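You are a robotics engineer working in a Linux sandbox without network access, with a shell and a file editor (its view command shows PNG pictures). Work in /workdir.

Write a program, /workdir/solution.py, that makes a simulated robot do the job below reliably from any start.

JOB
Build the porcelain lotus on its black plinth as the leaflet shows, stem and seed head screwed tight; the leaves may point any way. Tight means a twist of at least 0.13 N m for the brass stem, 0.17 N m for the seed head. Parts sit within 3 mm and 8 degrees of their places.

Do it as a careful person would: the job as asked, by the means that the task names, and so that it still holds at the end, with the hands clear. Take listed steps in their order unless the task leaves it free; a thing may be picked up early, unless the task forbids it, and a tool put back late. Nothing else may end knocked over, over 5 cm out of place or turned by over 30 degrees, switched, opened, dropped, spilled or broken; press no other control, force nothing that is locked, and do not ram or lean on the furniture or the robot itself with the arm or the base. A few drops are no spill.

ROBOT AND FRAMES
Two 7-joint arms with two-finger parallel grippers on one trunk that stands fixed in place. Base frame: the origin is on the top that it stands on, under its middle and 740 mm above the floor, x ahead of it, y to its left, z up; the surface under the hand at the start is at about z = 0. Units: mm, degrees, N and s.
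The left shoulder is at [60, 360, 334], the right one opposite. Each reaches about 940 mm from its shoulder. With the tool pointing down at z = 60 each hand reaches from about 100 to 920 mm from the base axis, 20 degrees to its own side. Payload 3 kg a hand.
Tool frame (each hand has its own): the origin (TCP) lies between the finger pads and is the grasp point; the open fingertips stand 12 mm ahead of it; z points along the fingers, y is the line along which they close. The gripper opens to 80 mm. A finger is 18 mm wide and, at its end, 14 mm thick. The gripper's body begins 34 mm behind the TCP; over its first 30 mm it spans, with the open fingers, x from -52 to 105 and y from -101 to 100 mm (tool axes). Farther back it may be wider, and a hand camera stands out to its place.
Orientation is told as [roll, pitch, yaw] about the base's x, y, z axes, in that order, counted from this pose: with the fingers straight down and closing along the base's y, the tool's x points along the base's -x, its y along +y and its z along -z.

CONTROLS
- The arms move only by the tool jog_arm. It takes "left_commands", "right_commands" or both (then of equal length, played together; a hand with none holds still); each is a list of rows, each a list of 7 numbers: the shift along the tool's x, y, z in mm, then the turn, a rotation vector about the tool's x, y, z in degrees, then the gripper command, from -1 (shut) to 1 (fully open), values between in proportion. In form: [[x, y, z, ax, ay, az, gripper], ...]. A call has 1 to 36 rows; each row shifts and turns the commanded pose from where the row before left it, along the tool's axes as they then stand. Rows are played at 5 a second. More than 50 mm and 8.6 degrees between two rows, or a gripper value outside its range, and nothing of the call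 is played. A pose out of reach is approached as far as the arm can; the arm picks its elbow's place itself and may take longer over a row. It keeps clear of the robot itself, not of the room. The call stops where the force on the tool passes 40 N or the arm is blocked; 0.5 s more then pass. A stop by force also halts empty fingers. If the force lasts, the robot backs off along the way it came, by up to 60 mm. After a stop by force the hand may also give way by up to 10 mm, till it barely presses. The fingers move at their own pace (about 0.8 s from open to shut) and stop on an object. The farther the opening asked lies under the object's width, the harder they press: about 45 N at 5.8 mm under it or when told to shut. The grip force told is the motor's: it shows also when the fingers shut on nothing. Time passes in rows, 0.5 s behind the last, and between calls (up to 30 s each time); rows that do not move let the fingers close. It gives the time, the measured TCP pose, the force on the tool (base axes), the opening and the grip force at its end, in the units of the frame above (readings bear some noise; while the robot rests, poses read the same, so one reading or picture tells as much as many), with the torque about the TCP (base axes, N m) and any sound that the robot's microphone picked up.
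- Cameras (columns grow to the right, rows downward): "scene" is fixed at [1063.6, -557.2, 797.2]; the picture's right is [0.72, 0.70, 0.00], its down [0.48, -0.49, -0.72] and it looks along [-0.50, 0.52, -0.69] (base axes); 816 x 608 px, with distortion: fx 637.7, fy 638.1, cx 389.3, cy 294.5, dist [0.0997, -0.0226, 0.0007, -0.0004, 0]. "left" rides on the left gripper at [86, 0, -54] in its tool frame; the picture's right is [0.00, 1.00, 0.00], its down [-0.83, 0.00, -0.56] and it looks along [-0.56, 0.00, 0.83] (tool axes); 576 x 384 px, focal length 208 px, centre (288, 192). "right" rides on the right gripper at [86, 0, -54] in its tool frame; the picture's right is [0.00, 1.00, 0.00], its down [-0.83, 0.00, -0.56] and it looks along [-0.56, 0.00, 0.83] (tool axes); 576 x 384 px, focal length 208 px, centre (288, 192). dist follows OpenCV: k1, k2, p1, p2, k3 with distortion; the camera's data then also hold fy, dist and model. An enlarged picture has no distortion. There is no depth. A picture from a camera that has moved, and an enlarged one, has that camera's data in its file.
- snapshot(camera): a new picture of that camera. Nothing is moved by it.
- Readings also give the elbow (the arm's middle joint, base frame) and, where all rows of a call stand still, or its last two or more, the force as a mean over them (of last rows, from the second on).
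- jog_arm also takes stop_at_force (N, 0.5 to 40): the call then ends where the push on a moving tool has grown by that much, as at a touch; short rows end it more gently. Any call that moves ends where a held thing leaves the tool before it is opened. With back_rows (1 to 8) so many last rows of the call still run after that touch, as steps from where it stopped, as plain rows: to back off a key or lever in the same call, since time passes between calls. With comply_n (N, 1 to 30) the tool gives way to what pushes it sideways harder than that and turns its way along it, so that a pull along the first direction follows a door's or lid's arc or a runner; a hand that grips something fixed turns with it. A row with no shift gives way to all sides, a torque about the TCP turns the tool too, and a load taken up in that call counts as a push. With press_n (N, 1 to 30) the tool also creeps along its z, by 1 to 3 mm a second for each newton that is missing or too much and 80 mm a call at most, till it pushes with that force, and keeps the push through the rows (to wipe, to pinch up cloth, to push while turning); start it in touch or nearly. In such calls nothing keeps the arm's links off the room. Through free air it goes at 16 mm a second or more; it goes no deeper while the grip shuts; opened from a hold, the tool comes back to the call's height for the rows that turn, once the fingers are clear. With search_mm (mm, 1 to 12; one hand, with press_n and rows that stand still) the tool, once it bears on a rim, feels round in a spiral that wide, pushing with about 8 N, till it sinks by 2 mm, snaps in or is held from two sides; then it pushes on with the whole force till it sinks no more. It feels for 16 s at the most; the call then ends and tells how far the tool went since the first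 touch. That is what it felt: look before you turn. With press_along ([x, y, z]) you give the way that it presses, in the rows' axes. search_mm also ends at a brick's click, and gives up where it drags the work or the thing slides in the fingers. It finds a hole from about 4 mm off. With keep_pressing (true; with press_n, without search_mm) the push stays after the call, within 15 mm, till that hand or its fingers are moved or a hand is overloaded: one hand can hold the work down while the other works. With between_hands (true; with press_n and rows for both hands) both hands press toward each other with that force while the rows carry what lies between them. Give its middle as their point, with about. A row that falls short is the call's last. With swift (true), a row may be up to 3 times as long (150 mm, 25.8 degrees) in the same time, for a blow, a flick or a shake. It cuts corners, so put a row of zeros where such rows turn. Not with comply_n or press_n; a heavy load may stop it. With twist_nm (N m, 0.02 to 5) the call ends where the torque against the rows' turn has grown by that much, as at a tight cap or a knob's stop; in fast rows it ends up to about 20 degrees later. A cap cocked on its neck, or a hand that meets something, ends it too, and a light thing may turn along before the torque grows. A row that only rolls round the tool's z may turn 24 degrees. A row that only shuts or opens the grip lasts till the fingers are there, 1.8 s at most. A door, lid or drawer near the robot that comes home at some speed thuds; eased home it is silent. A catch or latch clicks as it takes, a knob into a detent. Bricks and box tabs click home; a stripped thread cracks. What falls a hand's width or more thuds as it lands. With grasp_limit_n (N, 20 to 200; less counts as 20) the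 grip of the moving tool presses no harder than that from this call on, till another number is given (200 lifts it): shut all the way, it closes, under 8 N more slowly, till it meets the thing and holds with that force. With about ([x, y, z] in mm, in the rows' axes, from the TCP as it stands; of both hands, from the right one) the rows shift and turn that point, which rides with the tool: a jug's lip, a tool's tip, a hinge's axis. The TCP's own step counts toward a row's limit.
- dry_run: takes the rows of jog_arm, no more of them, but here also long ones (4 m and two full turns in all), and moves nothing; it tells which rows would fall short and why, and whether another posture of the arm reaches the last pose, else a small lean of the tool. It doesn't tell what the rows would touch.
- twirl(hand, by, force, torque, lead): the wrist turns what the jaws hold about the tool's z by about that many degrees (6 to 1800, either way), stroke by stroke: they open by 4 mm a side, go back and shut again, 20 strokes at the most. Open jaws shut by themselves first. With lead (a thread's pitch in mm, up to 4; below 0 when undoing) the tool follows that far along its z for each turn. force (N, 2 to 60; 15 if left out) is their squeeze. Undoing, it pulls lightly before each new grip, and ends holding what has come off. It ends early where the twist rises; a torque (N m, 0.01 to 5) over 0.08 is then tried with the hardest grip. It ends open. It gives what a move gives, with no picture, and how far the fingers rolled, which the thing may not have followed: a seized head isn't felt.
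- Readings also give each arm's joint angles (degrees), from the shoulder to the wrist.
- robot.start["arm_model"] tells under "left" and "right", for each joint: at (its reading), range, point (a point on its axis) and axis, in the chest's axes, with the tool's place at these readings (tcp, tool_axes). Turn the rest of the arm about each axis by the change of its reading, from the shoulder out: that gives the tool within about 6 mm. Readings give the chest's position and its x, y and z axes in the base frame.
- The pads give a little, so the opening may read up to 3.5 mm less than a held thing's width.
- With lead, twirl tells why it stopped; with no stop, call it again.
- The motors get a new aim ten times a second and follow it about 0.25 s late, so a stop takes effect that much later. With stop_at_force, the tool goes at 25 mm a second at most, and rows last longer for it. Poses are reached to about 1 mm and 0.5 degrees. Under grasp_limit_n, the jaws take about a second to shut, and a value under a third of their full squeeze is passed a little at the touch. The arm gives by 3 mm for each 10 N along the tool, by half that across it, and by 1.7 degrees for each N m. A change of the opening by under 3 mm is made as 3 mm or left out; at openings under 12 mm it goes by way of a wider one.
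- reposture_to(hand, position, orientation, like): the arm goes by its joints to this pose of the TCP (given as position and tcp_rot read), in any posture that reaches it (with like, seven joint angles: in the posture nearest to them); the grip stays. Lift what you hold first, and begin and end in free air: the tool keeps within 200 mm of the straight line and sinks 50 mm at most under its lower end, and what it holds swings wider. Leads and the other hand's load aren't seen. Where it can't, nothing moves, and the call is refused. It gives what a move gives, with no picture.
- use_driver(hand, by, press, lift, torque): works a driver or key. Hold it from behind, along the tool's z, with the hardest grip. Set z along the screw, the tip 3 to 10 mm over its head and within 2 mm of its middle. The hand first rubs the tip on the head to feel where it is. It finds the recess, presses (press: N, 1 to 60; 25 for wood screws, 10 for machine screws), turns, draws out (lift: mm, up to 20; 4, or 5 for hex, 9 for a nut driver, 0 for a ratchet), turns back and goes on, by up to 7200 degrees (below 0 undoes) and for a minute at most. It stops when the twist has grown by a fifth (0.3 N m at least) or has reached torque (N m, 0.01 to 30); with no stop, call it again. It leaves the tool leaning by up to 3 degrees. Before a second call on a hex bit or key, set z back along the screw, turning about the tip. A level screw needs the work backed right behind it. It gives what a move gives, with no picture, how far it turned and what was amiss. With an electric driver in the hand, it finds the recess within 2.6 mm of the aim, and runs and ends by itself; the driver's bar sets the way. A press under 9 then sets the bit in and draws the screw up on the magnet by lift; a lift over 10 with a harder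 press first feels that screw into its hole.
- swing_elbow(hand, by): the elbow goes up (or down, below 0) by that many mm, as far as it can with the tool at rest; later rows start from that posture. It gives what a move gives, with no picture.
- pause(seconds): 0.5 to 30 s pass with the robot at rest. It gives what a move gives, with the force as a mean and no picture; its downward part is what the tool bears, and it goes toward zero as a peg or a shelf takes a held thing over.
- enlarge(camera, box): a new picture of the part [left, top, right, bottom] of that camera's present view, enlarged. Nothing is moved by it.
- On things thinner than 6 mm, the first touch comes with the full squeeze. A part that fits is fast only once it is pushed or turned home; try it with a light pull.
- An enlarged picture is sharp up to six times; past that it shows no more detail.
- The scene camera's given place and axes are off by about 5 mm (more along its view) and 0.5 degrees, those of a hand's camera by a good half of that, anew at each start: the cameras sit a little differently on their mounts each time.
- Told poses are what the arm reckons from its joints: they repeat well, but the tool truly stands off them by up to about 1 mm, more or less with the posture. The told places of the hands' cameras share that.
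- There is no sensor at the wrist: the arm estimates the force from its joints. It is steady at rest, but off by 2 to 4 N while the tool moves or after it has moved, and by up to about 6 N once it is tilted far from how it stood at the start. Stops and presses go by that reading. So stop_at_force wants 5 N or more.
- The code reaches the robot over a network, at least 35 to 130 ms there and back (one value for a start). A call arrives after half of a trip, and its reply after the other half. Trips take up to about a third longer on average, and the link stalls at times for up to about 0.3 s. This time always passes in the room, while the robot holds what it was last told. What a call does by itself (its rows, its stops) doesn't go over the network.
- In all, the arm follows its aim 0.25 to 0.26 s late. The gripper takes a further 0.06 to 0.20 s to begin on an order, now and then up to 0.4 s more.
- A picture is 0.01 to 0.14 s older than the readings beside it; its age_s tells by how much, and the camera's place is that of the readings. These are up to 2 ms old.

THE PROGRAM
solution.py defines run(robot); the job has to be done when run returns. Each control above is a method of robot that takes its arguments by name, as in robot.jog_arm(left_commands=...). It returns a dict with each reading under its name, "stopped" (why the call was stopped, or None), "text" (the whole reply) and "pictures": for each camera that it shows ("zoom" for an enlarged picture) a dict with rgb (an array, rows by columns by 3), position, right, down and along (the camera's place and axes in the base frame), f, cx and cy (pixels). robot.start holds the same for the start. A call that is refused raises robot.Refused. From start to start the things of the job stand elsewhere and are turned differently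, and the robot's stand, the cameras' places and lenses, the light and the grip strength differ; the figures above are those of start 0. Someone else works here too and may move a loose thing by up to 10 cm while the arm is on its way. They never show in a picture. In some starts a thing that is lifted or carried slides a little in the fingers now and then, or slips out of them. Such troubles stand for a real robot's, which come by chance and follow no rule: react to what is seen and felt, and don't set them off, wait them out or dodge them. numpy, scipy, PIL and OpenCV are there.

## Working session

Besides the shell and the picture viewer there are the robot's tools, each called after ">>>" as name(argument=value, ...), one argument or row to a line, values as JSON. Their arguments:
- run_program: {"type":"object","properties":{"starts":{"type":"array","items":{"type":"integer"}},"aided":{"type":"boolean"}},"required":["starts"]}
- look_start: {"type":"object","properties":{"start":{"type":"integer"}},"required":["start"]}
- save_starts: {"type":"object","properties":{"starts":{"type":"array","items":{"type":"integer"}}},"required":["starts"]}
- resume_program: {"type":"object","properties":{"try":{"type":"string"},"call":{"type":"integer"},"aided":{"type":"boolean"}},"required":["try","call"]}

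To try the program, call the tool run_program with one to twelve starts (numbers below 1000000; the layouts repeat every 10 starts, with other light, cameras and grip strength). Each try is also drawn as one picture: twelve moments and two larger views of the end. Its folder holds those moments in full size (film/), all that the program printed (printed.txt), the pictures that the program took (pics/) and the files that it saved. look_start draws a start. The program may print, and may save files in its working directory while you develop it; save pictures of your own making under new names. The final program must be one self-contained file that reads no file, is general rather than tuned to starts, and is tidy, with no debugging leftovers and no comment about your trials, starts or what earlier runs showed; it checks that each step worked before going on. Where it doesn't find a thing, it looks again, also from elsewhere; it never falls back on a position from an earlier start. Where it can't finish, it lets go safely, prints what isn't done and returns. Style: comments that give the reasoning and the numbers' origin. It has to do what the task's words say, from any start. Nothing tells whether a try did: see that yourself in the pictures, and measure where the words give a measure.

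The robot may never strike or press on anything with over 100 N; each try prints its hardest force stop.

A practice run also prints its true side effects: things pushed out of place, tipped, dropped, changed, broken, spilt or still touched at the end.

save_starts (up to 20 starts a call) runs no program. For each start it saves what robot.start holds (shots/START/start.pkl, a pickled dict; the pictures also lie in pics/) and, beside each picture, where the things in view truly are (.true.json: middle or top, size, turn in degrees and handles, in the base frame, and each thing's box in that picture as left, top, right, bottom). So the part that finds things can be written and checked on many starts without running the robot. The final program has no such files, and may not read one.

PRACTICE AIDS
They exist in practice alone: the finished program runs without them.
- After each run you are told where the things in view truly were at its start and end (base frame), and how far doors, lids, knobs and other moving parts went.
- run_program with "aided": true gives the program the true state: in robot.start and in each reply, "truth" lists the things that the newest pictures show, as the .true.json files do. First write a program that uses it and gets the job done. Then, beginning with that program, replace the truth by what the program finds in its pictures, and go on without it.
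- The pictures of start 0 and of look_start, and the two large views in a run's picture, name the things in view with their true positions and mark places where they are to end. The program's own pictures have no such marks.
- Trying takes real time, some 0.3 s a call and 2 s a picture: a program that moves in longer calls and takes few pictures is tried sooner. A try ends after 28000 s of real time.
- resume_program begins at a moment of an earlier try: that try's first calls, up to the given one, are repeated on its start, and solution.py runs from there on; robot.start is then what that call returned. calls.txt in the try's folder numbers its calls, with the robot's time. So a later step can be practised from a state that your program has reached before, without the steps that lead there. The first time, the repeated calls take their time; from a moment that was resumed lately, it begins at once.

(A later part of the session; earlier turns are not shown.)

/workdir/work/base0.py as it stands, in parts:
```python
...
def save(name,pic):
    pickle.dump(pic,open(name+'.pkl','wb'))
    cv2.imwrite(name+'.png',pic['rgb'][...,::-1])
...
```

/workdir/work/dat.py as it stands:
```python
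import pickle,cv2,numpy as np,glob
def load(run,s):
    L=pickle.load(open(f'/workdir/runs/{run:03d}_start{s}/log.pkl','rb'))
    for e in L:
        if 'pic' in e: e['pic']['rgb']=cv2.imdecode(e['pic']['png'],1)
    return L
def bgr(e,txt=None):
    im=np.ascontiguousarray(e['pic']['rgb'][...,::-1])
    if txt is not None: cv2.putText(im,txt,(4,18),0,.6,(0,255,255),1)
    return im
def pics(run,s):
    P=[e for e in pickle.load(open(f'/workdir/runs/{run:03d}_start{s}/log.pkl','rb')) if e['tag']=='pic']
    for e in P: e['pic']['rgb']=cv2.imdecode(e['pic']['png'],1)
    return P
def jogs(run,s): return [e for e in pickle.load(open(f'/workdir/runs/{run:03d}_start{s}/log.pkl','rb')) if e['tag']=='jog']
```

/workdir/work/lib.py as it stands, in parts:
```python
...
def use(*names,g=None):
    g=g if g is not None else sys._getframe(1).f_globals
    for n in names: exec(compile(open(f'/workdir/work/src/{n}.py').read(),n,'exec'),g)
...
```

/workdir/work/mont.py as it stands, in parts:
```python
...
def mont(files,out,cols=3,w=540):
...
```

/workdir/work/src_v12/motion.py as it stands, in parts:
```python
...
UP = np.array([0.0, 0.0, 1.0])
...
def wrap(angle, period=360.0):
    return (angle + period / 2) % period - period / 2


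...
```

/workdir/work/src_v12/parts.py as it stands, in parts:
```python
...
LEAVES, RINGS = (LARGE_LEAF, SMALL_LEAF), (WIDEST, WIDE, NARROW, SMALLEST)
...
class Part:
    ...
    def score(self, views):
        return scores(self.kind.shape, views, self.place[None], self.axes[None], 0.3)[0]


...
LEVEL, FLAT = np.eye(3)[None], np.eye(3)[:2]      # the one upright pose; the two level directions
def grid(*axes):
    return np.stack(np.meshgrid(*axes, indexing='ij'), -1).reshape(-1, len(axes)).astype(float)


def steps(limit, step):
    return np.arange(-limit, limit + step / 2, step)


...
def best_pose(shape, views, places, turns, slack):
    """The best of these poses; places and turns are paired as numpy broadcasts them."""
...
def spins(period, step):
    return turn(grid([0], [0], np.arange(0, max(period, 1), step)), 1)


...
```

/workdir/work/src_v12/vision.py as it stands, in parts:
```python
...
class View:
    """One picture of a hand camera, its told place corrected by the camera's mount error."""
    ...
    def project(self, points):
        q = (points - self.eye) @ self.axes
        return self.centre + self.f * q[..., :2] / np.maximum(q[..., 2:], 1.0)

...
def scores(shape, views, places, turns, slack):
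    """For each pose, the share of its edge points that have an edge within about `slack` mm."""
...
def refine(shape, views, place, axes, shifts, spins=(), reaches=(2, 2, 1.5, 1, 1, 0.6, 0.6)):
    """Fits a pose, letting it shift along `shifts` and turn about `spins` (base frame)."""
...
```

```bash
cd /workdir/work; cat src/vision.py; cat src/motion.py
```

```text
# ---------------------------------------------------------------- pictures and edge fitting

class View:
    """One picture of a hand camera, its told place corrected by the camera's mount error."""

    def __init__(self, picture, mount):
        axes = np.column_stack([picture['right'], picture['down'], picture['along']])
        self.eye = np.array(picture['position'], float) + axes @ mount[:3]
        self.axes = axes @ turn(mount[3:], 1)
        self.f, self.centre = picture['f'], np.array([picture['cx'], picture['cy']]) - 0.5
        self.rgb = np.float32(picture['rgb'])
        self.even = cv2.GaussianBlur(self.rgb, (0, 0), 1.0) / (np.median(self.rgb) + 30)
        self.fields = {}

    def project(self, points):
        q = (points - self.eye) @ self.axes
        return self.centre + self.f * q[..., :2] / np.maximum(q[..., 2:], 1.0)

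    def onto(self, pixels, z):
        """Where the rays through these pixels meet the height z."""
        flat = (np.asarray(pixels, float) - self.centre) / self.f
        rays = flat @ self.axes[:, :2].T + self.axes[:, 2]
        return self.eye + rays * (np.asarray(z, float) - self.eye[2])[..., None] / rays[..., 2:]

    def pixels_per_mm(self, point):
        return self.f / max((point - self.eye) @ self.axes[:, 2], 1.0)

    def inside(self, pixels):
        return np.all((pixels > 1) & (pixels < np.array(self.rgb.shape[1::-1]) - 2), axis=-1)

    def sample(self, image, pixels):
        flat = np.float32(pixels).reshape(-1, pixels.shape[-2], 2)
        values = cv2.remap(image, flat, None, cv2.INTER_LINEAR, borderMode=cv2.BORDER_REPLICATE)
        return values.reshape(pixels.shape[:-1] + image.shape[2:])

    def edge_field(self, blur):
        """Products of the colour gradient (xx, xy, yy), scaled so that a step reads the same
        at any blur."""
        if blur not in self.fields:
            soft = cv2.GaussianBlur(self.even, (0, 0), blur)
            gx, gy = (cv2.Sobel(soft, cv2.CV_32F, *d) * np.hypot(blur, 1.5) / 3.2 for d in ((1, 0), (0, 1)))
            self.fields[blur] = np.dstack([(a * b).sum(2) for a, b in ((gx, gx), (gx, gy), (gy, gy))])
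        return self.fields[blur]


# A shape is an array with one row for each edge point: place, tangent, the normals of the two
# faces that meet there, and a radius. A row with a radius lies on the part's axis and stands
# for the outline of a cylinder, which depends on where it is seen from.

def curve(points, face_a=0.0, face_b=0.0, radius=0.0):
    rows = np.zeros((len(points), 13))
    tangents = np.gradient(points, axis=0)
    rows[:, :3], rows[:, 3:6] = points, tangents / np.linalg.norm(tangents, axis=1, keepdims=True)
    rows[:, 6:9], rows[:, 9:12], rows[:, 12] = face_a, face_b, radius
    return rows


def line(a, b, count, *more):
    return curve(np.linspace(a, b, count + 2, dtype=float)[1:-1], *more)


def circle(radius, z, cap=1, side=0, count=24, x=0.0, y=0.0):
    """A rim, seen if its cap (facing up, or down for -1) or its side is."""
    angles = np.arange(-1, count + 1) * 2 * np.pi / count
    out = np.column_stack([np.cos(angles), np.sin(angles), 0 * angles])
    return curve(out * radius + [x, y, z], cap * UP, side * out + cap * UP * (side == 0))[1:-1]


def flanks(radius, low, high, count):
    return np.vstack([line(low * UP, high * UP, count, 0, 0, r) for r in (radius, -radius)])


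def trace(shape, view, places, turns):
    """Pixels, unit normals and visibility of the shape's points, for many poses at once."""
    sight = np.einsum('nji,nj->ni', turns, view.eye - places)[:, None] - shape[:, :3]
    across = np.stack([-sight[..., 1], sight[..., 0], 0 * sight[..., 0]], -1)
    local = shape[:, :3] + shape[:, 12:] * across / (np.linalg.norm(across, axis=-1, keepdims=True) + 1e-9)
    points = places[:, None] + local @ turns.transpose(0, 2, 1)
    pixels = view.project(points)
    along = view.project(points + shape[:, 3:6] @ turns.transpose(0, 2, 1)) - pixels
    normals = along[..., ::-1] * [1, -1] / (np.linalg.norm(along, axis=-1, keepdims=True) + 1e-9)
    facing = np.maximum((sight * shape[:, 6:9]).sum(-1), (sight * shape[:, 9:12]).sum(-1)) >= 0
    return pixels, normals, facing


def scores(shape, views, places, turns, slack):
    """For each pose, the share of its edge points that have an edge within about `slack` mm."""
    total = 0.0
    for view in views:
        pixels, n, facing = trace(shape, view, places, turns)
        blur = round(max(0.6 * slack * view.pixels_per_mm(places[0]), 1.0))
        xx, xy, yy = np.moveaxis(view.sample(view.edge_field(blur), pixels), -1, 0)
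        across = xx * n[..., 0] ** 2 + 2 * xy * n[..., 0] * n[..., 1] + yy * n[..., 1] ** 2
        step = np.sqrt(np.maximum(across - 2 * (xx + yy - across), 0))     # only edges that run our way
        total += (step / (step + 0.12) * facing * view.inside(pixels)).sum(1) / facing.sum(1)
    return total / len(views)


def nearest_edges(view, pixels, normals, reach):
    """Offset along each normal (pixels) to the best edge within reach, and its weight."""
    offsets = np.arange(-np.ceil(reach) - 2, np.ceil(reach) + 3)
    strips = view.sample(view.even, pixels[:, None] + offsets[:, None] * normals[:, None])
    slope = np.linalg.norm(strips[:, 2:] - strips[:, :-2], axis=2)
    before, middle, after = slope[:, :-2], slope[:, 1:-1], slope[:, 2:]
    merit = middle * ((middle >= before) & (middle >= after)) * np.exp(-(offsets[2:-2] / reach) ** 2)
    best = np.arange(len(pixels)), merit.argmax(1)
    peak = 0.5 * (after - before)[best] / ((2 * middle - before - after)[best] + 1e-6)
    return offsets[2:-2][best[1]] + np.clip(peak, -0.5, 0.5), (merit[best] / (merit[best] + 0.08)) ** 2


def descend(traces, count, stiffness, reaches):
    """Robust Gauss-Newton fit of `count` parameters to the nearest edges. traces(x) gives, for
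    rows x of parameters, (view, pixels per mm, pixels, normals, visibility) of each view."""
    x = np.zeros(count)
    for reach in reaches:
        matrix, vector = np.diag(stiffness * np.ones(count)), -stiffness * x
        for view, scale, pixels, normals, facing in traces(x + np.vstack([0 * x, 0.1 * np.eye(count)])):
            offsets, weights = nearest_edges(view, pixels[0], normals[0], max(reach * scale, 2.0))
            offsets = offsets / scale
            weights *= facing[0] * view.inside(pixels[0]) / (1 + (2.5 * offsets / reach) ** 2)
            slopes = ((pixels[1:] - pixels[0]) * normals[0]).sum(-1) / (0.1 * scale)
            matrix, vector = matrix + (slopes * weights) @ slopes.T, vector + slopes @ (weights * offsets)
        x = x + np.linalg.solve(matrix, vector)
    return x


def refine(shape, views, place, axes, shifts, spins=(), reaches=(2, 2, 1.5, 1, 1, 0.6, 0.6)):
    """Fits a pose, letting it shift along `shifts` and turn about `spins` (base frame)."""
    shifts, spins = np.reshape(shifts, (-1, 3)), np.reshape(spins, (-1, 3))

    def poses(x):
        return place + x[:, :len(shifts)] @ shifts, turn(x[:, len(shifts):] @ spins, 1) @ axes

    def traces(x):
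        return [(view, view.pixels_per_mm(place), *trace(shape, view, *poses(x))) for view in views]

    places, turns = poses(descend(traces, len(shifts) + len(spins), 1e-3, reaches)[None])
    return places[0], turns[0]


def pad_edges(opening):
    """Edges of the black finger pads (tool frame) that a hand camera sees: the tip, the two
    seams with the white finger, and the far lower edge."""
    edges = [([8.75, 2, 8.5], [8.75, 8.7, 8.5], 8), ([8.75, 9.75, 7.5], [8.75, 9.75, -7], 12),
             ([6.7, 7.45, -8], [-7.7, 7.45, -8], 10), ([-8.75, 2, -6.75], [-8.75, 6.4, -6.75], 6)]
    return np.vstack([line(*((np.array([a, b]) + [0, opening / 2, 0]) * [1, side, 1]), count)
                      for a, b, count in edges for side in (1, -1)])


def mount_error(picture, tool_place, tool_axes, opening):
    """How far the camera truly sits from its told place (shift, turn; its own axes), from where
    its picture shows the pads. Only the roll of the turn can be told from them."""
    view, shape = View(picture, np.zeros(6)), pad_edges(opening)
    shifts = grid(steps(9, 1), steps(9, 1), steps(15, 1.5)) @ view.axes.T
    place, axes = best_pose(shape, [view], tool_place + shifts, tool_axes[None], 0.9)
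    place, axes = refine(shape, [view], place, axes, np.eye(3), view.axes[:, 2], (1.5, 1, 1, 0.5, 0.5))
    back = tool_axes @ axes.T
    eye = tool_place + back @ (view.eye - place)
    error = np.r_[(eye - view.eye) @ view.axes, Rotation.from_matrix(back).as_rotvec(degrees=True) @ view.axes]
    return error, scores(shape, [view], place[None], axes[None], 0.2)[0]
"""Builds the porcelain lotus on its plinth, with the two hand cameras as its only eyes.

Each part goes through the same steps: it is found by its colour in a survey of the table, its
outline is fitted in two enlarged views, the hand on its side picks it up, looks how it sits in the
fingers and threads it on, and a view from the side tells whether it reached its seat. The stem and
the seed head are then screwed down while the other hand holds the plinth. Whatever goes wrong on
the way is a Setback: the hands are cleared, and the part is looked for anew.

Lengths are in mm and angles in degrees; places and axes are in the base frame unless stated.
"""
import time
from dataclasses import dataclass
from itertools import product

import numpy as np
import cv2
from scipy.spatial.transform import Rotation

UP = np.array([0.0, 0.0, 1.0])
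DOWNWARD = np.diag([-1.0, 1.0, -1.0])       # the tool's axes at roll = pitch = yaw = 0


def turn(axis, degrees):
    return Rotation.from_rotvec(np.radians(degrees) * np.asarray(axis, float)).as_matrix()


def heading(degrees):
    """The level unit vector at this angle from the base's x."""
    return np.array([np.cos(np.radians(degrees)), np.sin(np.radians(degrees)), 0.0])


def wrap(angle, period=360.0):
    return (angle + period / 2) % period - period / 2


def righting(a, b):
    """The least rotation that turns direction a into direction b."""
    axis = np.cross(a, b)
    return turn(axis / (np.linalg.norm(axis) + 1e-12), np.degrees(np.arctan2(np.linalg.norm(axis), a @ b)))


def attitude(yaw, pitch=0.0):
    """Tool axes. With pitch > 0 the hand comes in from heading(yaw), camera on top."""
    return turn(UP, yaw) @ turn([0, 1, 0], pitch) @ DOWNWARD


class Arm:
    """Turns poses in the base frame into the rows that the robot takes, and keeps its last readings."""

    def __init__(self, robot, name):
        self.robot, self.name = robot, name
        self.side = 1 if name == 'left' else -1
        self.shoulder = np.array([60, 360 * self.side, 334])
        self.opening = 80.0
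        self.read(robot.start)
        self.easy_joints = self.joints

    def read(self, reply):
        self.reply = reply
        self.p = np.array(reply[self.name + '_position'], float)
        self.R = Rotation.from_euler('xyz', reply[self.name + '_tcp_rot'], degrees=True).as_matrix() @ DOWNWARD
        self.width, self.joints = reply[self.name + '_width'], list(reply[self.name + '_joint angles'])

    def wrists(self, places, R):
        """The wrist's centre lies 207 mm behind the TCP and 88 mm from the tool's axis, toward the shoulder."""
        behind = places - 207 * R[:, 2]
        across = (self.shoulder - behind) @ R[:, :2] @ R[:, :2].T
        return behind + 88 * across / np.linalg.norm(across, axis=-1, keepdims=True)

    def commands(self, rows):
        """Adds the gripper command, which runs from -1 to 1 over the 80 mm of opening."""
        return {self.name + '_commands': [[float(v) for v in (*row, self.opening / 40 - 1)] for row in rows]}

    def play(self, rows, **options):
        """Plays rows of shift and turn; tells whether all of them ran."""
        for i in range(0, len(rows), 36):
            self.read(self.robot.jog_arm(**self.commands(rows[i:i + 36]), **options))
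            if self.reply['stopped']:
                return False
        return True

    def split(self, R):
        """Yaw and lean of the tool. The yaw is counted within the last joint's range, whose
        middle lies about 75 degrees toward the other arm."""
        x, y, z, w = Rotation.from_matrix(R @ DOWNWARD).as_quat()
        middle = -75 * self.side
        yaw = middle + wrap(2 * np.degrees(np.arctan2(z, w)) - middle)
        return yaw, Rotation.from_matrix(turn(UP, -yaw) @ R @ DOWNWARD).as_rotvec(degrees=True)

    def rows(self, poses, step, swing):
        """Straight lines through the poses (position, axes), at most `step` mm and `swing` degrees a row."""
        rows, p, R = [], self.p, self.R
        for goal_p, goal_R in poses:
            start, (yaw0, lean0), (yaw1, lean1) = p, self.split(R), self.split(goal_R)
            veer = abs(np.cross(lean0, lean1)[2]) * np.pi / 360     # a lean that changes its way adds to the yaw
            angle = np.hypot(abs(yaw1 - yaw0) + veer, np.linalg.norm(lean1 - lean0))
            count = int(max(np.linalg.norm(goal_p - start) / step, angle / swing)) + 1
            for f in np.arange(1, count + 1) / count:
                next_p = start + f * (goal_p - start)
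                next_R = turn(UP, yaw0 + f * (yaw1 - yaw0)) @ turn(lean0 + f * (lean1 - lean0), 1) @ DOWNWARD
                rows.append([*(R.T @ (next_p - p)), *Rotation.from_matrix(R.T @ next_R).as_rotvec(degrees=True)])
                p, R = next_p, next_R
        return rows

    def go(self, *poses, step=45.0, **options):
        """A row may be 50 mm and 8.6 degrees at most."""
        return self.play(self.rows(poses, step, 8), **options)

    def reaches(self, *poses):
        return 'every row is in reach' in self.robot.dry_run(**self.commands(self.rows(poses, 120, 24)))['text']

    def settle(self, p, R):
        """A long move ends about 1 mm off; short ones take most of that away."""
        for _ in range(3):
            if not self.go((p, R)):
                return False
            if np.linalg.norm(self.p - p) < 0.45:
                break
        return True

    def grip(self, opening, **options):
        self.opening = float(np.clip(opening, 0, 80))
        self.play([[0] * 6], **options)

    def roll(self, degrees, advance=0.0):
        """Turns about the tool's z (clockwise from above) while advancing along it; 24 degrees a row at most."""
        count = int(abs(degrees) / 23.5) + 1
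        return self.play([[0, 0, advance / count, 0, 0, degrees / count]] * count)
```

```bash
cd /workdir/work; cat lib.py; ls ../runs | sed 's/_start/ /' | awk '{a[$1]=a[$1]" "$2} END{for(k in a) print k":"a[k]}' | sort | tail -14; nproc; cat chk.py; cat src/x_sab.py; cat src/x_shuf.py src/x_lay.py src/x_deep.py
```

```text
import sys,os; sys.path.insert(0,'/workdir/work')
from dat import *; from mont import mont
def use(*names,g=None):
    g=g if g is not None else sys._getframe(1).f_globals
    for n in names: exec(compile(open(f'/workdir/work/src/{n}.py').read(),n,'exec'),g)
def draw(g,view,shape,p,R,crop=None,im=None,col=(0,255,0)):
    im=np.ascontiguousarray(np.uint8(view.rgb)[...,::-1]) if im is None else im
    px,n,f=g['trace'](shape,view,p[None],R[None])
    for u,ok in zip(px[0],f[0]):
        if ok and abs(u).max()<3000: cv2.circle(im,tuple(np.int32(u*16)),16,col,-1,cv2.LINE_AA,4)
    if crop:
        c=px[0].mean(0); h=int(max(np.ptp(px[0],axis=0).max()*.5*crop,20)); im=cv2.getRectSubPix(im,(2*h,2*h),(float(c[0]),float(c[1])))
    return im
021: 1000 1001 1002 1003 1004 1005 1006 1007 68 69
022: 70 71 72 73 74 75 76 77 78 79
023: 2000 2008
024: 2001 2002 2003 2004 2006 2007 82 83 88
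025: 2010 2011 2013 2015 2016 2017 2018 86
026: 2020 2023 3000 3001 3002 3006 93 96 97 98
027: 3010 3011 3012 3014 3015 3017
028: 110 111 112 113 114 115 116 117 118 119
029: 120 121 122 123 124 125 126 127 128 129 137 138
030: 4000 4001 4002 4004 4005 4006 4009 4011
031: 130 131 132 133 134 135 136 139 4025 4026 4027 4028
032: 5002 5005 6000 6001
033: 140 141 142 143 144 145 146 147 148 149 4026 4027
034: 200 201 202 203 204 205 206 207 208 209 216 217
2
# start, plinth yaw, sepal, widest, wide, narrow, smallest, stem
import sys
def w(a,p): return (a+p/2)%p-p/2
def chk(rows):
    for s,P,*r in rows:
        d=P-90; out=[]
        for v,t,p in zip(r,(90,0,22.5,90,0),(72,45,45,360/7,60)):
            out.append('   ?' if v is None else f'{w(v-d-t,p):4.0f}')
        print(s,'plinth',d,'rings',*out,'stem',round(w(r[5]-P,360)))
if __name__=='__main__':
    chk([(110,75,143,-61,97,75,44,-174),(111,89,None,179,112,-168,60,-158),(112,87,-131,88,109,-170,56,-161),(113,90,-126,179,112,91,58,-158),
    (114,85,-60,-51,107,84,54,-162),(115,89,-56,-138,110,139,59,-159),(116,90,-59,-138,110,86,58,-157),(117,89,88,179,112,-115,59,-158),(118,90,88,90,113,-114,121,-157),(119,88,-56,179,112,90,59,-159)])

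# ---- sabotage: lets each part fall once on its way, in starts whose number is in the range
import os as _os, random as _random
_START = int(_os.getcwd().rsplit('start', 1)[-1]) if 'start' in _os.getcwd() else -1
note('cwd', _os.getcwd())
if 1000 <= _START < 2000:
    _ST['cap'] = 2600
    _rng, _dropped, _approach = _random.Random(_START), set(), Lotus.approach
    def _ap2(s, hand, top):
        kind = hand.held.kind
        odds = {BEAD: 0.25, STEM: _START % 100 < 3, LARGE_LEAF: 0.5, SMALL_LEAF: 0.5}.get(kind, 1)
        first = len(s.stack) not in _dropped; _dropped.add(len(s.stack))
        if first and _rng.random() < odds:
            R = s.threading_axes(hand); yaw = hand.split(R)[0]
            rows = hand.rows([(aloft(s.plinth.place + 60 * heading(yaw)), attitude(yaw, min(hand.pitch_needed, 40)))], 35, 8)
            k = _rng.randrange(len(rows) + 1)
            if _rng.random() < 0.2 and kind in PETAL_YAWS:
                hand.move((aloft(s.plinth.place + 60 * heading(yaw)), attitude(yaw, min(hand.pitch_needed, 40))), step=35)
                rows = hand.rows([(s.plinth.at(top + 12) - R @ hand.held.place, R)], 12, 8); k = _rng.randrange(1, len(rows) + 1)
            rows = [[*map(float, r), -1.0 if i < k else (hand.width + 6) / 40 - 1] for i, r in enumerate(rows + [[0] * 6] * 2)][:k + 3]
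            hand.read(hand.robot.jog_arm(**{hand.name + '_commands': rows}))
            note('SAB', kind.name, k, 'at', hand.p, 'from stem', np.hypot(*(hand.p - s.plinth.place)[:2]).round())
            hand.grip(0)
        return _approach(s, hand, top)
    Lotus.approach = _ap2
    _add3 = Lotus.add
    def _add4(s, kind):
        try:
            return _add3(s, kind)
        except Setback as e:
            note('SKIPPED', kind.name, e); s.clear_hands()
            if kind is STEM: raise
            _dropped.discard(len(s.stack))
    Lotus.add = _add4
    _find = Lotus.find
    def _find2(s, kind):
        try:
            return _find(s, kind)
        except Setback:
            note('LOST', [(t['centre'], t['tilt']) for t in _ST['truth'] if _NAMES[kind.name] in t['name']])
            raise RuntimeError('lost')
    Lotus.find = _find2
    def _add5(s, kind):
        try:
            return _add4(s, kind)
        except RuntimeError as e:
            if str(e) != 'lost' or kind is STEM: raise
            note('SKIPPED', kind.name); _dropped.discard(len(s.stack))
    Lotus.add = _add5
    _screw = Lotus.screw
    def _screw2(s, hand, kind, height):
        if kind is SEED_HEAD and len(s.stack) < 11: raise RuntimeError('short stack')
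        return _screw(s, hand, kind, height)
    Lotus.screw = _screw2

# ---- shuffle test: parts are put down anywhere and have to be found and picked again
import os as _os, random as _random
_START = int(_os.getcwd().rsplit('start', 1)[-1]) if 'start' in _os.getcwd() else -1
if 2000 <= _START < 3000 or 4000 <= _START < 5000:
    _ST['cap'] = 1500 + 500 * (_START >= 4000)
    _rng, _SEEN, _ONLY = _random.Random(_START), {}, [None]
    _wrap(Hand, 'survey', lambda r, h: _SEEN.__setitem__(h.name, _ST['truth']))
    _spots = Survey.spots
    def _spots2(s, kind):
        found = _spots(s, kind)
        return [f for f in found if np.hypot(*(f[1][0] - _ONLY[0])[:2]) < 30] if kind is BEAD and _ONLY[0] is not None else found
    Survey.spots = _spots2
    def _things(): return [t for T in _SEEN.values() for t in T]
    def _target(s, hand, kind):
        boards = [t for t in _things() if 'board' in t['name'] and t['centre'][1] * hand.side > 0]
        for _ in range(400):
            c = np.array([_rng.uniform(215, 380 if _rng.random() < 0.5 else 690), s.plinth.place[1] + hand.side * _rng.uniform(120, 470), 0])
            if boards and _rng.random() < 0.55:
                b = boards[0]; half = np.array(b['size']) / 2; q = np.array([_rng.uniform(-1, 1), _rng.uniform(-1, 1), 0]) * half; k = _rng.randrange(2)
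                q[k] = _rng.choice([-1, 1]) * (half[k] + _rng.uniform(-6, 18)); c = (b['centre'] + turn(UP, b['yaw']) @ q) * [1, 1, 0]
            if c[0] > (640 if kind.size < 15 else 700 - kind.size * 0.5) or (c[0] < 300 + kind.size and abs(c[1] - s.plinth.place[1]) < 160 + kind.size): continue
            if np.hypot(*(c - s.plinth.place)[:2]) < 90 + kind.size: continue
            yaw = _rng.uniform(-180, 180); hub_ = c - (kind.reach - kind.size) * heading(yaw) * (kind in LEAVES)
            ok = True
            for t in _things():
                if any(w in t['name'] for w in ('board', 'leaflet', 'plinth', 'brass')) or np.hypot(*(t['centre'] - hand.source[0])[:2]) < (55 if kind in LEAVES else 20) and _NAMES[kind.name] in t['name']: continue
                r = max(t['size'][:2]) / 2
                if np.hypot(*(t['centre'] - c)[:2]) < r + kind.size + 18 or np.hypot(*(t['centre'] - hub_)[:2]) < r + 40: ok = False
            if not ok or np.hypot(*(c - [395, s.plinth.place[1] - 220, 0])[:2]) < kind.reach + 12: continue
            if hand.pitch_needed > 55 or hand.pitch_needed < -25:
                R = turn(UP, yaw) @ hand.source[1]; p = hub_ + (hand.source[0][2] % 10 + 22) * UP
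            else:
                R = hand.upright(yaw if kind in LEAVES else _rng.uniform(-40, 40) if abs(hand.pitch_needed) > 10 else yaw)
                if kind in (BEAD, SEED_HEAD) and _rng.random() < 0.6 + (_START >= 4000): R = turn(heading(_rng.uniform(0, 360)), 9) @ R @ turn([0, 1, 0], -45 if hand.pitch_needed > 20 else 45); hub_ = hub_ + _rng.uniform(6, 25) * UP
                p = hub_ + 11 * UP - R @ hand.held.place
            y = hand.split(R)[0]; bearing = np.degrees(np.arctan2(p[1] - 360 * hand.side, p[0] - 60))
            if abs(y - bearing + 45 * hand.side) > 135: continue
            if (p + hand_points(20) @ R.T)[:, 0].min() < 300 and abs(p[1] - s.plinth.place[1]) < 290: continue
            sp = np.linalg.norm(hand.wrists(np.array([p, p + 100 * UP, aloft(p - 40 * R[:, 2])]), R) - hand.shoulder, axis=1)
            if sp.max() > 680 or sp.min() < 205 or np.linalg.norm(hand.wrists(p, R) - s.plinth.at(190)) < 150: continue
            if hand.reaches((aloft(p), R), (p, R)): return p, R, c
    def _cycle(s, kind, where):
        avoid, log = [], []
        _ONLY[0] = where if kind is BEAD else None
        for attempt in range(6):
            try:
                if kind is BEAD and where is not None:
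                    s.surveys(LOOKOUTS[0]); T = [t for t in _things() if 'bead' in t['name']]
                    _ONLY[0] = np.array(min(T, key=lambda t: np.hypot(*(t['centre'] - where)[:2]))['centre'])
                hand, part, survey = s.find(kind)
                if not log: log.append(_tr(kind, part.place) + f' est tilt {part.tilt:.0f}')
                s.pick_up(hand, part, survey, avoid)
                hand.look_in_hand()
                T = [t for t in _ST['truth'] if _NAMES[kind.name] in t['name']]; est = hand.held.moved(hand.p, hand.R)
                t = min(T, key=lambda t: np.linalg.norm(t['centre'] - hand.p))
                log.append(f"OK pitch {hand.pitch_needed:.0f} dtilt {est.tilt - t['tilt']:.0f} err {(est.at(kind.top / 2) + heading(t['yaw']) * {LARGE_LEAF: 46.5, SMALL_LEAF: 35.5, NARROW: 2, SEPALS: 3.1}.get(kind, 0) - t['centre']).round(1)}")
                if _START >= 4000 and part.tilt > 60:
                    s.thread(hand); log.append('threaded'); hand.zoom(s.plinth.at(170), 70); _all('threaded')
                    hand.move((hand.p + 30 * UP, hand.R)); hand.rise()
                elif kind is SEED_HEAD and part.tilt > 60:
                    real = s.stack; s.stack = real + [Part(k, s.plinth.at(-100), np.eye(3)) for k in ORDER[1:-1]]
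                    global TIP_TOP, PLINTH_TOP
                    TIP_TOP += 5; PLINTH_TOP += 5
                    try:
                        s.thread(hand); log.append('threaded')
                    finally:
                        s.stack = real; TIP_TOP -= 5; PLINTH_TOP -= 5
                    hand.move((hand.p + 30 * UP, hand.R)); hand.rise()
                target = _target(s, hand, kind)
                note('CYCLE', kind.name, attempt, ' | '.join(log))
                if target is None:
                    s.put_back(hand); return where
                p, R, c = target
                try:
                    hand.come_down(p + 25 * UP, R); hand.go((p, R), stop_at_force=7); hand.let_go()
                except Setback as e:
                    note('  placing:', e); s.clear_hands()
                return c
            except Setback as e:
                if not log: log.append(_tr(kind, where if where is not None else 0 * UP) or str([(t['centre'], t['tilt']) for t in _things() if _NAMES[kind.name] in t['name']]))
                log.append(str(e).replace(kind.name, '')[:34]); s.clear_hands()
                if 'awkward' in str(e): where = hand.source[0]
                if 'to be seen' in str(e): break
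        note('CYCLE', kind.name, 'FAILED', ' | '.join(log)); return False
    _grasps, _aside = Lotus.grasps, Lotus.set_aside
    def _grasps2(s, part):
        G = _grasps(s, part)
        if part.kind is SEED_HEAD and 60 < part.tilt < 135 and _ST['step'][0] % 4 == 3 and _ST.get('flipped') != _ST['step']: return G[2:3] + [(c + 2000, p, R) for c, p, R in G]
        return G
    def _aside2(s, hand, part, survey):
        if part.kind is SEED_HEAD and part.tilt < 135 and hand.pitch_needed > 110 and _ST['step'][0] % 4 == 3 and _ST.get('flipped') != _ST['step']:
            _ST['flipped'] = _ST['step']; note('FLIP'); hand.source = hand.source[0], hand.source[1] @ turn([0, 1, 0], -70), hand.source[2]
        return _aside(s, hand, part, survey)
    if _START < 4000: Lotus.grasps, Lotus.set_aside = _grasps2, _aside2
    def _build(s):
        for hand in s.hands: hand.calibrate()
        _ST['step'] = (0, 'stem'); s.put_on(*s.find(STEM), []); s.stack.append(Part(STEM, s.plinth.at(35), np.eye(3)))
        kinds = [SEED_HEAD, BEAD] + _rng.sample([SEPALS, WIDEST, WIDE, NARROW, SMALLEST], 1); where = {}
        for n in range(30):
            kinds = [k for k in kinds if where.get(k) is not False]
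            if not kinds or _ST['clock'] > 800: break
            kind = kinds[n % len(kinds)]; _ST['step'] = (n, kind.name); note('==', n, kind.name)
            where[kind] = _cycle(s, kind, where.get(kind))
    def _build4(s):
        for hand in s.hands: hand.calibrate()
        for kind in ORDER[:-1]: s.add(kind)
        where = None
        for n in range(1):
            _ST['step'] = (20 + n, 'seed head'); note('==', 20 + n, 'seed head')
            where = _cycle(s, SEED_HEAD, where)
            if where is False or _ST['clock'] > 1150: break
        s.add(SEED_HEAD)
    Lotus.build = _build if _START < 4000 else _build4

# ---- the stem is let fall over and has to be picked up lying
if 3000 <= _START < 4000:
    _ST['cap'] = 900
    _rng = _random.Random(_START)
    def _build3(s):
        for hand in s.hands: hand.calibrate()
        _ST['step'] = (0, 'stem')
        for n in range(4):
            avoid, log = [], []
            for attempt in range(5):
                try:
                    hand, part, survey = s.find(STEM)
                    if not log: log.append(_tr(STEM, part.place) + f' est tilt {part.tilt:.0f}')
                    s.pick_up(hand, part, survey, avoid)
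                    if n: s.thread(hand); log.append('threaded')
                    break
                except Setback as e:
                    log.append(str(e)[:40]); s.clear_hands()
                    if 'to be seen' in str(e): note('CYCLE stem FAILED', ' | '.join(log)); return
            else:
                note('CYCLE stem FAILED', ' | '.join(log)); return
            note('CYCLE stem', attempt, ' | '.join(log))
            try:
                hand.move((hand.p + 25 * UP, hand.R)); hand.rise()
                foot = np.array([_rng.uniform(380, 470), s.plinth.place[1] + hand.side * _rng.uniform(110, 230), 14 + _rng.uniform(0, 25)])
                way = _rng.choice([_rng.uniform(-60, 100), _rng.uniform(60, 130)]) * hand.side
                R = turn(heading(way + 90), 22) @ hand.upright(0.8 * hand.pitch_needed * hand.side)
                p = foot - R @ hand.held.place
                hand.move((aloft(p), R), (p, R), step=30)
                hand.held = None; hand.grip(80); hand.let_go(); s.clear_hands()
            except Setback as e:
                note('  placing:', e); s.clear_hands()
        s.add(STEM)
    Lotus.build = _build3

# ---- how deep the fingers get into a bowl; push_down drill
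if 6000 <= _START < 7000:
    _ST['cap'] = 1500
    def _build6(s):
        for hand in s.hands: hand.calibrate()
        for kind in BOWLS:
            _ST['step'] = (0, kind.name)
            hand, part, survey = s.find(kind)
            grip = GRIPS[kind]
            seen, p, R = s.line_up(hand, part, survey, [])
            hand.move((p - 35 * R[:, 2], R)); hand.go((p - 3 * R[:, 2], R), stop_at_force=10); hand.settle(p, R)
            hand.grip(0, grasp_limit_n=200); p0 = hand.p.copy()
            for v in range(6):
                hand.grip(hand.width + 3.5)
                hand.go((p0, R))
                hand.go((hand.p + (grip.height - 17) * R[:, 2], R), stop_at_force=6)
                z1 = hand.p[2]
                if v == 1: hand.play([[0, 0, 3, 0, 0, 0]])
                if v == 2: hand.play([[0] * 6] * 5, press_n=10)
                if v == 3:
                    hand.play([[0, 0, 2, 0, 0, 0]]); hand.play([[0, 0, 0, 0, 0, a] for a in (6, -6, -6, 6)])
                if v == 4: hand.play([[0, 0, 5, 0, 0, 0]])
                z2, f2 = hand.p[2], hand.reply[hand.name + '_force'][2]
                if v == 5:
                    hand.opening = 0; hand.play([[0, 0, 1, 0, 0, 0]] * 3 + [[0] * 6] * 2)
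                hand.grip(0)
                z3, f3 = hand.p[2], hand.reply[hand.name + '_force'][2]
                hand.go((hand.p + 14 * UP, hand.R), step=10)
                hand.picture([200, 100, 296, 164])
                T = [t for t in _ST['truth'] if _NAMES[kind.name] in t['name']]
                note('DEEP', kind.name, v, f'z {z1:.1f} {z2:.1f} F {f2} {z3:.1f} F {f3} w {hand.width} h', T and round(hand.p[2] - T[0]['centre'][2] + kind.top / 2, 1), 'base', round(seen.place[2]), 'tilt', round(seen.tilt))
                hand.go((np.r_[p0[:2], z3], R), step=5, stop_at_force=6)
            hand.let_go()
    Lotus.build = _build6
if 5000 <= _START < 6000:
    def _build5(s):
        for hand in s.hands: hand.calibrate()
        for kind in ORDER[:5]:
            if kind in LEAVES:
                for hand, up in zip(s.hands, (20, 85) if kind is LARGE_LEAF else (88, 10)):
                    s.add(kind) if hand is s.hands[0] else None
                    leaf = s.stack.pop(); s.other(hand).to_lookout()
                    s.push_down(hand, Part(kind, leaf.place + up * UP, leaf.axes)); note('PUSHED', hand.name, hand.p)
                    s.inspect(hand, kind); s.stack.append(leaf)
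            else:
                s.add(kind)
    Lotus.build = _build5
```

```bash
cd /workdir/work; cat > t_low.py <<'E'
from lib import *
use('motion','vision','parts')
from multiprocessing import Pool
NAMES={'widest ring':'widest','wide ring':'wide p','narrow ring':'narrow','smallest ring':'smallest'}
def job(rs):
    run,s=rs; out=[]
    for e in pics(run,s):
        if not e['ctx'].endswith('true_up') or not e['truth']: continue
        view=View(e['pic'],e['mount']); T=e['truth']
        pl=[t for t in T if 'plinth' in t['name']]
        if not pl: continue
        n=min(e['step'][0],11)-7
        if e['step'][0]>=20: n=4
        c=np.array(pl[0]['centre'])*[1,1,0]+[1.0,-1.0,0]
        for i,kind in enumerate(RINGS[:max(n,0)]):
            near=c+(140+15*i)*UP
            places=near+grid(steps(6,1.5),steps(6,1.5),[0])[:,None]
            shape=kind.shape
            pose=best_pose(shape,[view],places,spins(kind.period,3),1.2)
            ring=Part(kind,*refine(shape,[view],*pose,FLAT,UP))
            t=[t for t in T if NAMES[kind.name] in t['name']]
            if not t: continue
            inside=view.inside(view.project(ring.points)).mean()
            out.append((run,s,e['n'],n-1-i,i,ring.score([view]),wrap(ring.yaw-t[0]['yaw'],kind.period),inside,*(ring.place-t[0]['centre'])[:2]))
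    return out
if __name__=='__main__':
    R=[(33,s) for s in [*range(140,150),4026,4027]]+[(31,s) for s in (130,131,132,133,134,135,136,139,4025,4026,4027,4028)]
    A=np.array(sum(Pool(2).map(job,R),[])); np.save('low.npy',A)
    for d in range(4):
        for i in range(4):
            B=A[(A[:,3]==d)&(A[:,4]==i)]
            if len(B): print('depth',d,RINGS[i].name,len(B),'score',np.percentile(B[:,5],[0,10,50]).round(2),'err',np.percentile(B[:,6],[0,10,50,90,100]).round(1),'inside',B[:,7].mean().round(2),'xy',abs(B[:,8:]).max().round(1))
E
python3 t_low.py; python3 - <<'E'
import sys; sys.path.insert(0,'/workdir/work')
from lib import *
P=[e for e in pics(33,4026) if e['ctx'].endswith('true_up')]
mont([bgr(e,str(e['n'])) for e in P],'/workdir/work/a.png',4,400)
E
```

```text
depth 0 widest ring 26 score [0.66 0.68 0.72] err [-0.5 -0.3  0.1  0.5  0.7] inside 1.0 xy 1.9
depth 0 wide ring 27 score [0.73 0.73 0.74] err [-0.4 -0.4  0.1  0.5  0.6] inside 1.0 xy 1.5
depth 0 narrow ring 21 score [0.72 0.76 0.77] err [-0.4 -0.3 -0.   0.5  0.7] inside 1.0 xy 3.2
depth 0 smallest ring 22 score [0.36 0.36 0.39] err [-0.7 -0.3  0.   0.6  0.8] inside 1.0 xy 1.5
depth 1 widest ring 27 score [0.42 0.47 0.49] err [-1.  -0.7 -0.4  0.2  0.6] inside 1.0 xy 1.6
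depth 1 wide ring 21 score [0.52 0.53 0.56] err [-0.6 -0.3  0.2  0.5  0.5] inside 1.0 xy 1.3
depth 1 narrow ring 22 score [0.32 0.33 0.36] err [-0.4 -0.3  0.1  0.5  0.5] inside 0.99 xy 3.1
depth 2 widest ring 21 score [0.44 0.44 0.49] err [-0.9 -0.7 -0.2  0.7  1.1] inside 0.94 xy 1.8
depth 2 wide ring 22 score [0.24 0.27 0.31] err [-0.5 -0.5  0.   0.3  0.5] inside 0.82 xy 1.8
depth 3 widest ring 22 score [0.25 0.3  0.33] err [-0.8 -0.4 -0.   0.5  0.6] inside 0.76 xy 1.6
```

View /workdir/work/a.png

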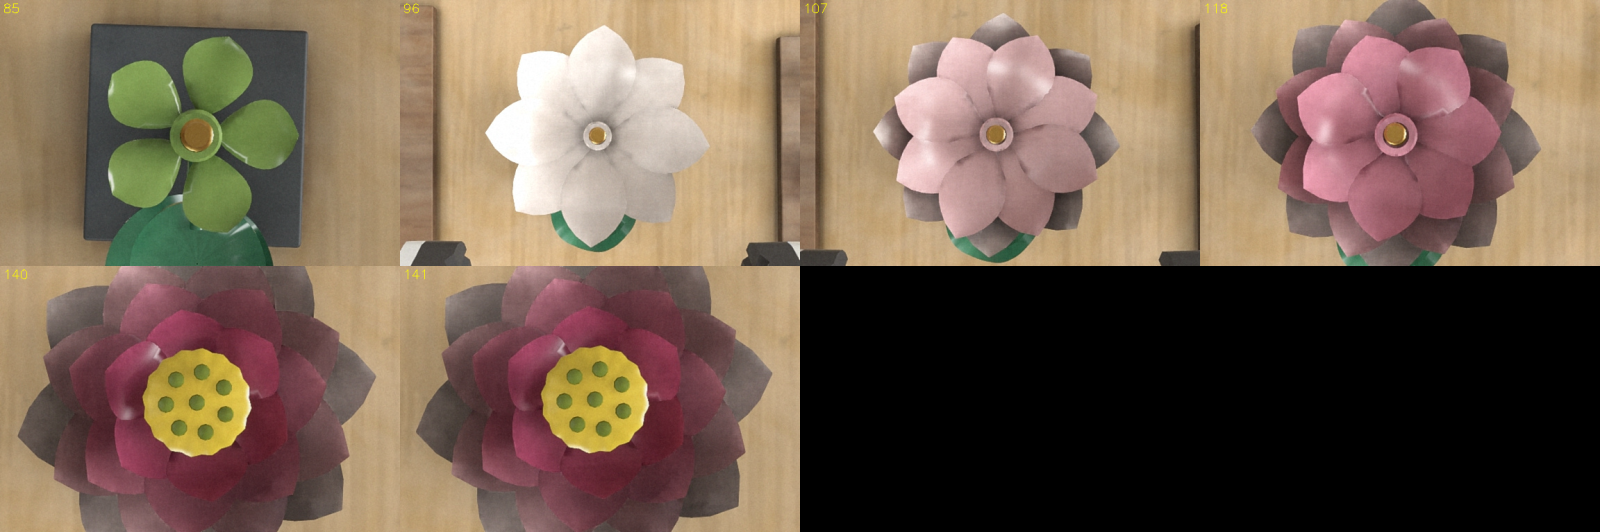

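```bash
cd /workdir/work; cat > t_low2.py <<'E'
from lib import *
use('motion','vision','parts')
from multiprocessing import Pool
NAMES={'widest ring':'widest','wide ring':'wide p','narrow ring':'narrow','smallest ring':'smallest'}
def job(rs):
    run,s=rs; out=[]
    for e in pics(run,s):
        if not e['ctx'].endswith('true_up') or not e['truth']: continue
        view=View(e['pic'],e['mount']); T=e['truth']
        pl=[t for t in T if 'plinth' in t['name']]
        if not pl: continue
        n=min(e['step'][0],11)-7
        if n<3: continue
        for off in (0,15):
          c=np.array(pl[0]['centre'])*[1,1,0]+[1.0,-1.0+off,0]
          for i,kind in enumerate(RINGS[:max(n,0)]):
            near=c+(140+15*i)*UP
            places=near+grid(steps(6,1.5),steps(6,1.5),[0])[:,None]
            shape=kind.shape[48:]
            pose=best_pose(shape,[view],places,spins(kind.period,3),1.2)
            pl_,ax=refine(shape,[view],*pose,FLAT,UP); ring=Part(kind,pl_,ax)
            t=[t for t in T if NAMES[kind.name] in t['name']]
            if not t: continue
            other=ax@spins(kind.period,3)[3:-2]
            pose2=best_pose(shape,[view],places,other,1.2)
            s1=scores(shape,[view],pose[0][None],pose[1][None],1.2)[0]; s2=scores(shape,[view],pose2[0][None],pose2[1][None],1.2)[0]
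            out.append((off,s,e['n'],n-1-i,i,scores(shape,[view],pl_[None],ax[None],.3)[0],wrap(ring.yaw-t[0]['yaw'],kind.period),ring.score([view]),s2/s1))
    return out
if __name__=='__main__':
    R=[(33,s) for s in [*range(140,150),4026,4027]]+[(31,s) for s in (130,131,132,133,134,135,136,139,4025,4026,4027,4028)]
    A=np.array(sum(Pool(2).map(job,R),[]))
    for off in (0,15):
     for d in range(4):
        for i in range(4):
            B=A[(A[:,3]==d)&(A[:,4]==i)&(A[:,0]==off)]
            if len(B): print(off,'depth',d,RINGS[i].name,len(B),'petals',np.percentile(B[:,5],[0,50,100]).round(2),'whole',np.percentile(B[:,7],[0,50,100]).round(2),'err',np.percentile(B[:,6],[0,50,100]).round(1),'rival',B[:,8].max().round(2))
E
python3 t_low2.py; grep -h TURN_RING ../runs/0{28,29,30,31,33}_*/log.txt | awk '{print $(NF-2),$(NF-1),$NF}' | sort | tr '\n' ';'
```

```text
0 depth 0 narrow ring 21 petals [0.71 0.8  0.82] whole [0.7  0.77 0.8 ] err [-0.5  0.1  0.7] rival 0.58
0 depth 0 smallest ring 22 petals [0.51 0.57 0.62] whole [0.36 0.39 0.44] err [-0.8  0.1  0.9] rival 0.64
0 depth 1 wide ring 21 petals [0.5  0.54 0.56] whole [0.52 0.56 0.59] err [-0.6  0.1  0.5] rival 0.86
0 depth 1 narrow ring 22 petals [0.4  0.48 0.52] whole [0.32 0.36 0.43] err [-0.4  0.1  0.8] rival 0.74
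0 depth 2 widest ring 21 petals [0.42 0.49 0.53] whole [0.44 0.48 0.52] err [-0.9 -0.2  0.8] rival 0.61
0 depth 2 wide ring 22 petals [0.27 0.34 0.4 ] whole [0.2  0.31 0.35] err [-0.4  0.   0.5] rival 0.95
0 depth 3 widest ring 22 petals [0.29 0.36 0.4 ] whole [0.25 0.33 0.36] err [-0.9 -0.   0.6] rival 0.62
15 depth 0 narrow ring 21 petals [0.22 0.27 0.32] whole [0.17 0.21 0.25] err [-25.5 -14.1  25.6] rival 1.07
15 depth 0 smallest ring 22 petals [0.24 0.28 0.31] whole [0.22 0.25 0.3 ] err [-23.1  -3.5  14.4] rival 1.0
15 depth 1 wide ring 21 petals [0.24 0.27 0.32] whole [0.21 0.23 0.27] err [-9.3  0.5 17.3] rival 1.04
15 depth 1 narrow ring 22 petals [0.2  0.23 0.28] whole [0.16 0.2  0.26] err [-16.5  -1.9  13.4] rival 1.04
15 depth 2 widest ring 21 petals [0.19 0.21 0.26] whole [0.16 0.18 0.23] err [-21.3  14.3  22.4] rival 1.04
15 depth 2 wide ring 22 petals [0.15 0.19 0.26] whole [0.13 0.17 0.23] err [-19.   10.   18.3] rival 1.03
15 depth 3 widest ring 22 petals [0.13 0.15 0.19] whole [0.12 0.17 0.21] err [-16.4  13.4  16.6] rival 1.04
smallest ring -22.5;smallest ring -8.3;smallest ring 13.3;smallest ring 15.1;smallest ring 5.2;smallest ring 5.4;smallest ring 5.6;grep: ../runs/028_*/log.txt: No such file or directory
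```

```bash
cd /workdir/work; cat > t_low3.py <<'E'
from lib import *
use('motion','vision','parts')
from multiprocessing import Pool
NAMES={'widest ring':'widest','wide ring':'wide p','narrow ring':'narrow','smallest ring':'smallest'}
def job(rs):
    run,s=rs; out=[]
    for e in pics(run,s):
        if not e['ctx'].endswith('true_up') or not e['truth']: continue
        view=View(e['pic'],e['mount']); T=e['truth']
        pl=[t for t in T if 'plinth' in t['name']]
        if not pl: continue
        n=min(e['step'][0],11)-7
        if n<2: continue
        c=np.array(pl[0]['centre'])*[1,1,0]+[1.0,-1.0,0]+(140+15*(n-1))*UP; w=6
        for i in range(n-1,-1,-1):
            kind=RINGS[i]
            places=c+grid(steps(w,1.5),steps(w,1.5),[0])[:,None]
            shape=kind.shape[48:]
            pose=best_pose(shape,[view],places,spins(kind.period,3 if w else 1),1.2)
            pl_,ax=refine(shape,[view],*pose,FLAT,UP); ring=Part(kind,pl_,ax)
            t=[t for t in T if NAMES[kind.name] in t['name']]
            other=ax@spins(kind.period,1)[8:-7]
            pose2=best_pose(shape,[view],places,other,1.2)
            s1=scores(shape,[view],pose[0][None],pose[1][None],1.2)[0]; s2=scores(shape,[view],pose2[0][None],pose2[1][None],1.2)[0]
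            if t: out.append((0,s,e['n'],n-1-i,i,scores(shape,[view],pl_[None],ax[None],.3)[0],wrap(ring.yaw-t[0]['yaw'],kind.period),np.linalg.norm(pl_-c),s2/s1,wrap(Part(kind,*pose2).yaw-ring.yaw,kind.period)))
            c=pl_-15*UP; w=0
    return out
if __name__=='__main__':
    R=[(33,s) for s in [*range(140,150),4026,4027]]+[(31,s) for s in (130,131,132,133,134,135,136,139,4025,4026,4027,4028)]
    A=np.array(sum(Pool(2).map(job,R),[]))
    for d in range(4):
        for i in range(4):
            B=A[(A[:,3]==d)&(A[:,4]==i)]
            if len(B): print('depth',d,RINGS[i].name,len(B),'petals',np.percentile(B[:,5],[0,50,100]).round(2),'shift',np.percentile(B[:,7],[0,50,100]).round(2),'err',np.percentile(B[:,6],[0,50,100]).round(1),'rival',np.percentile(B[:,8],[50,100]).round(2),B[B[:,8].argmax()][[1,2,9]])
E
python3 t_low3.py
```

```text
depth 0 wide ring 27 petals [0.74 0.79 0.82] shift [0.2  0.88 2.22] err [-0.4  0.1  0.6] rival [0.48 0.53] [134. 107.   8.]
depth 0 narrow ring 21 petals [0.71 0.8  0.82] shift [0.31 1.13 2.44] err [-0.5  0.1  0.7] rival [0.46 0.58] [148. 132.   9.]
depth 0 smallest ring 22 petals [0.51 0.57 0.62] shift [0.36 0.98 2.46] err [-0.8  0.1  0.9] rival [0.56 0.68] [148. 149.  -8.]
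depth 1 widest ring 27 petals [0.42 0.47 0.56] shift [0.1  0.32 0.63] err [-0.8 -0.3  0.7] rival [0.58 0.64] [140. 116. -13.]
depth 1 wide ring 21 petals [0.49 0.54 0.56] shift [0.25 0.44 0.78] err [-0.4  0.2  0.5] rival [0.48 0.54] [141. 127. -14.]
depth 1 narrow ring 22 petals [0.4  0.48 0.52] shift [0.09 0.23 0.68] err [-0.4  0.1  0.8] rival [0.3  0.37] [145.         133.         -20.42857143]
depth 2 widest ring 21 petals [0.44 0.49 0.54] shift [0.03 0.25 0.5 ] err [-0.8 -0.1  0.9] rival [0.36 0.47] [142. 127.  14.]
depth 2 wide ring 22 petals [0.27 0.34 0.4 ] shift [0.28 0.47 0.75] err [-0.4  0.   0.6] rival [0.52 0.74] [4026.  141.   20.]
depth 3 widest ring 22 petals [0.3  0.36 0.4 ] shift [0.09 0.36 0.64] err [-0.5 -0.1  0.6] rival [0.32 0.39] [133. 144.  14.]
```

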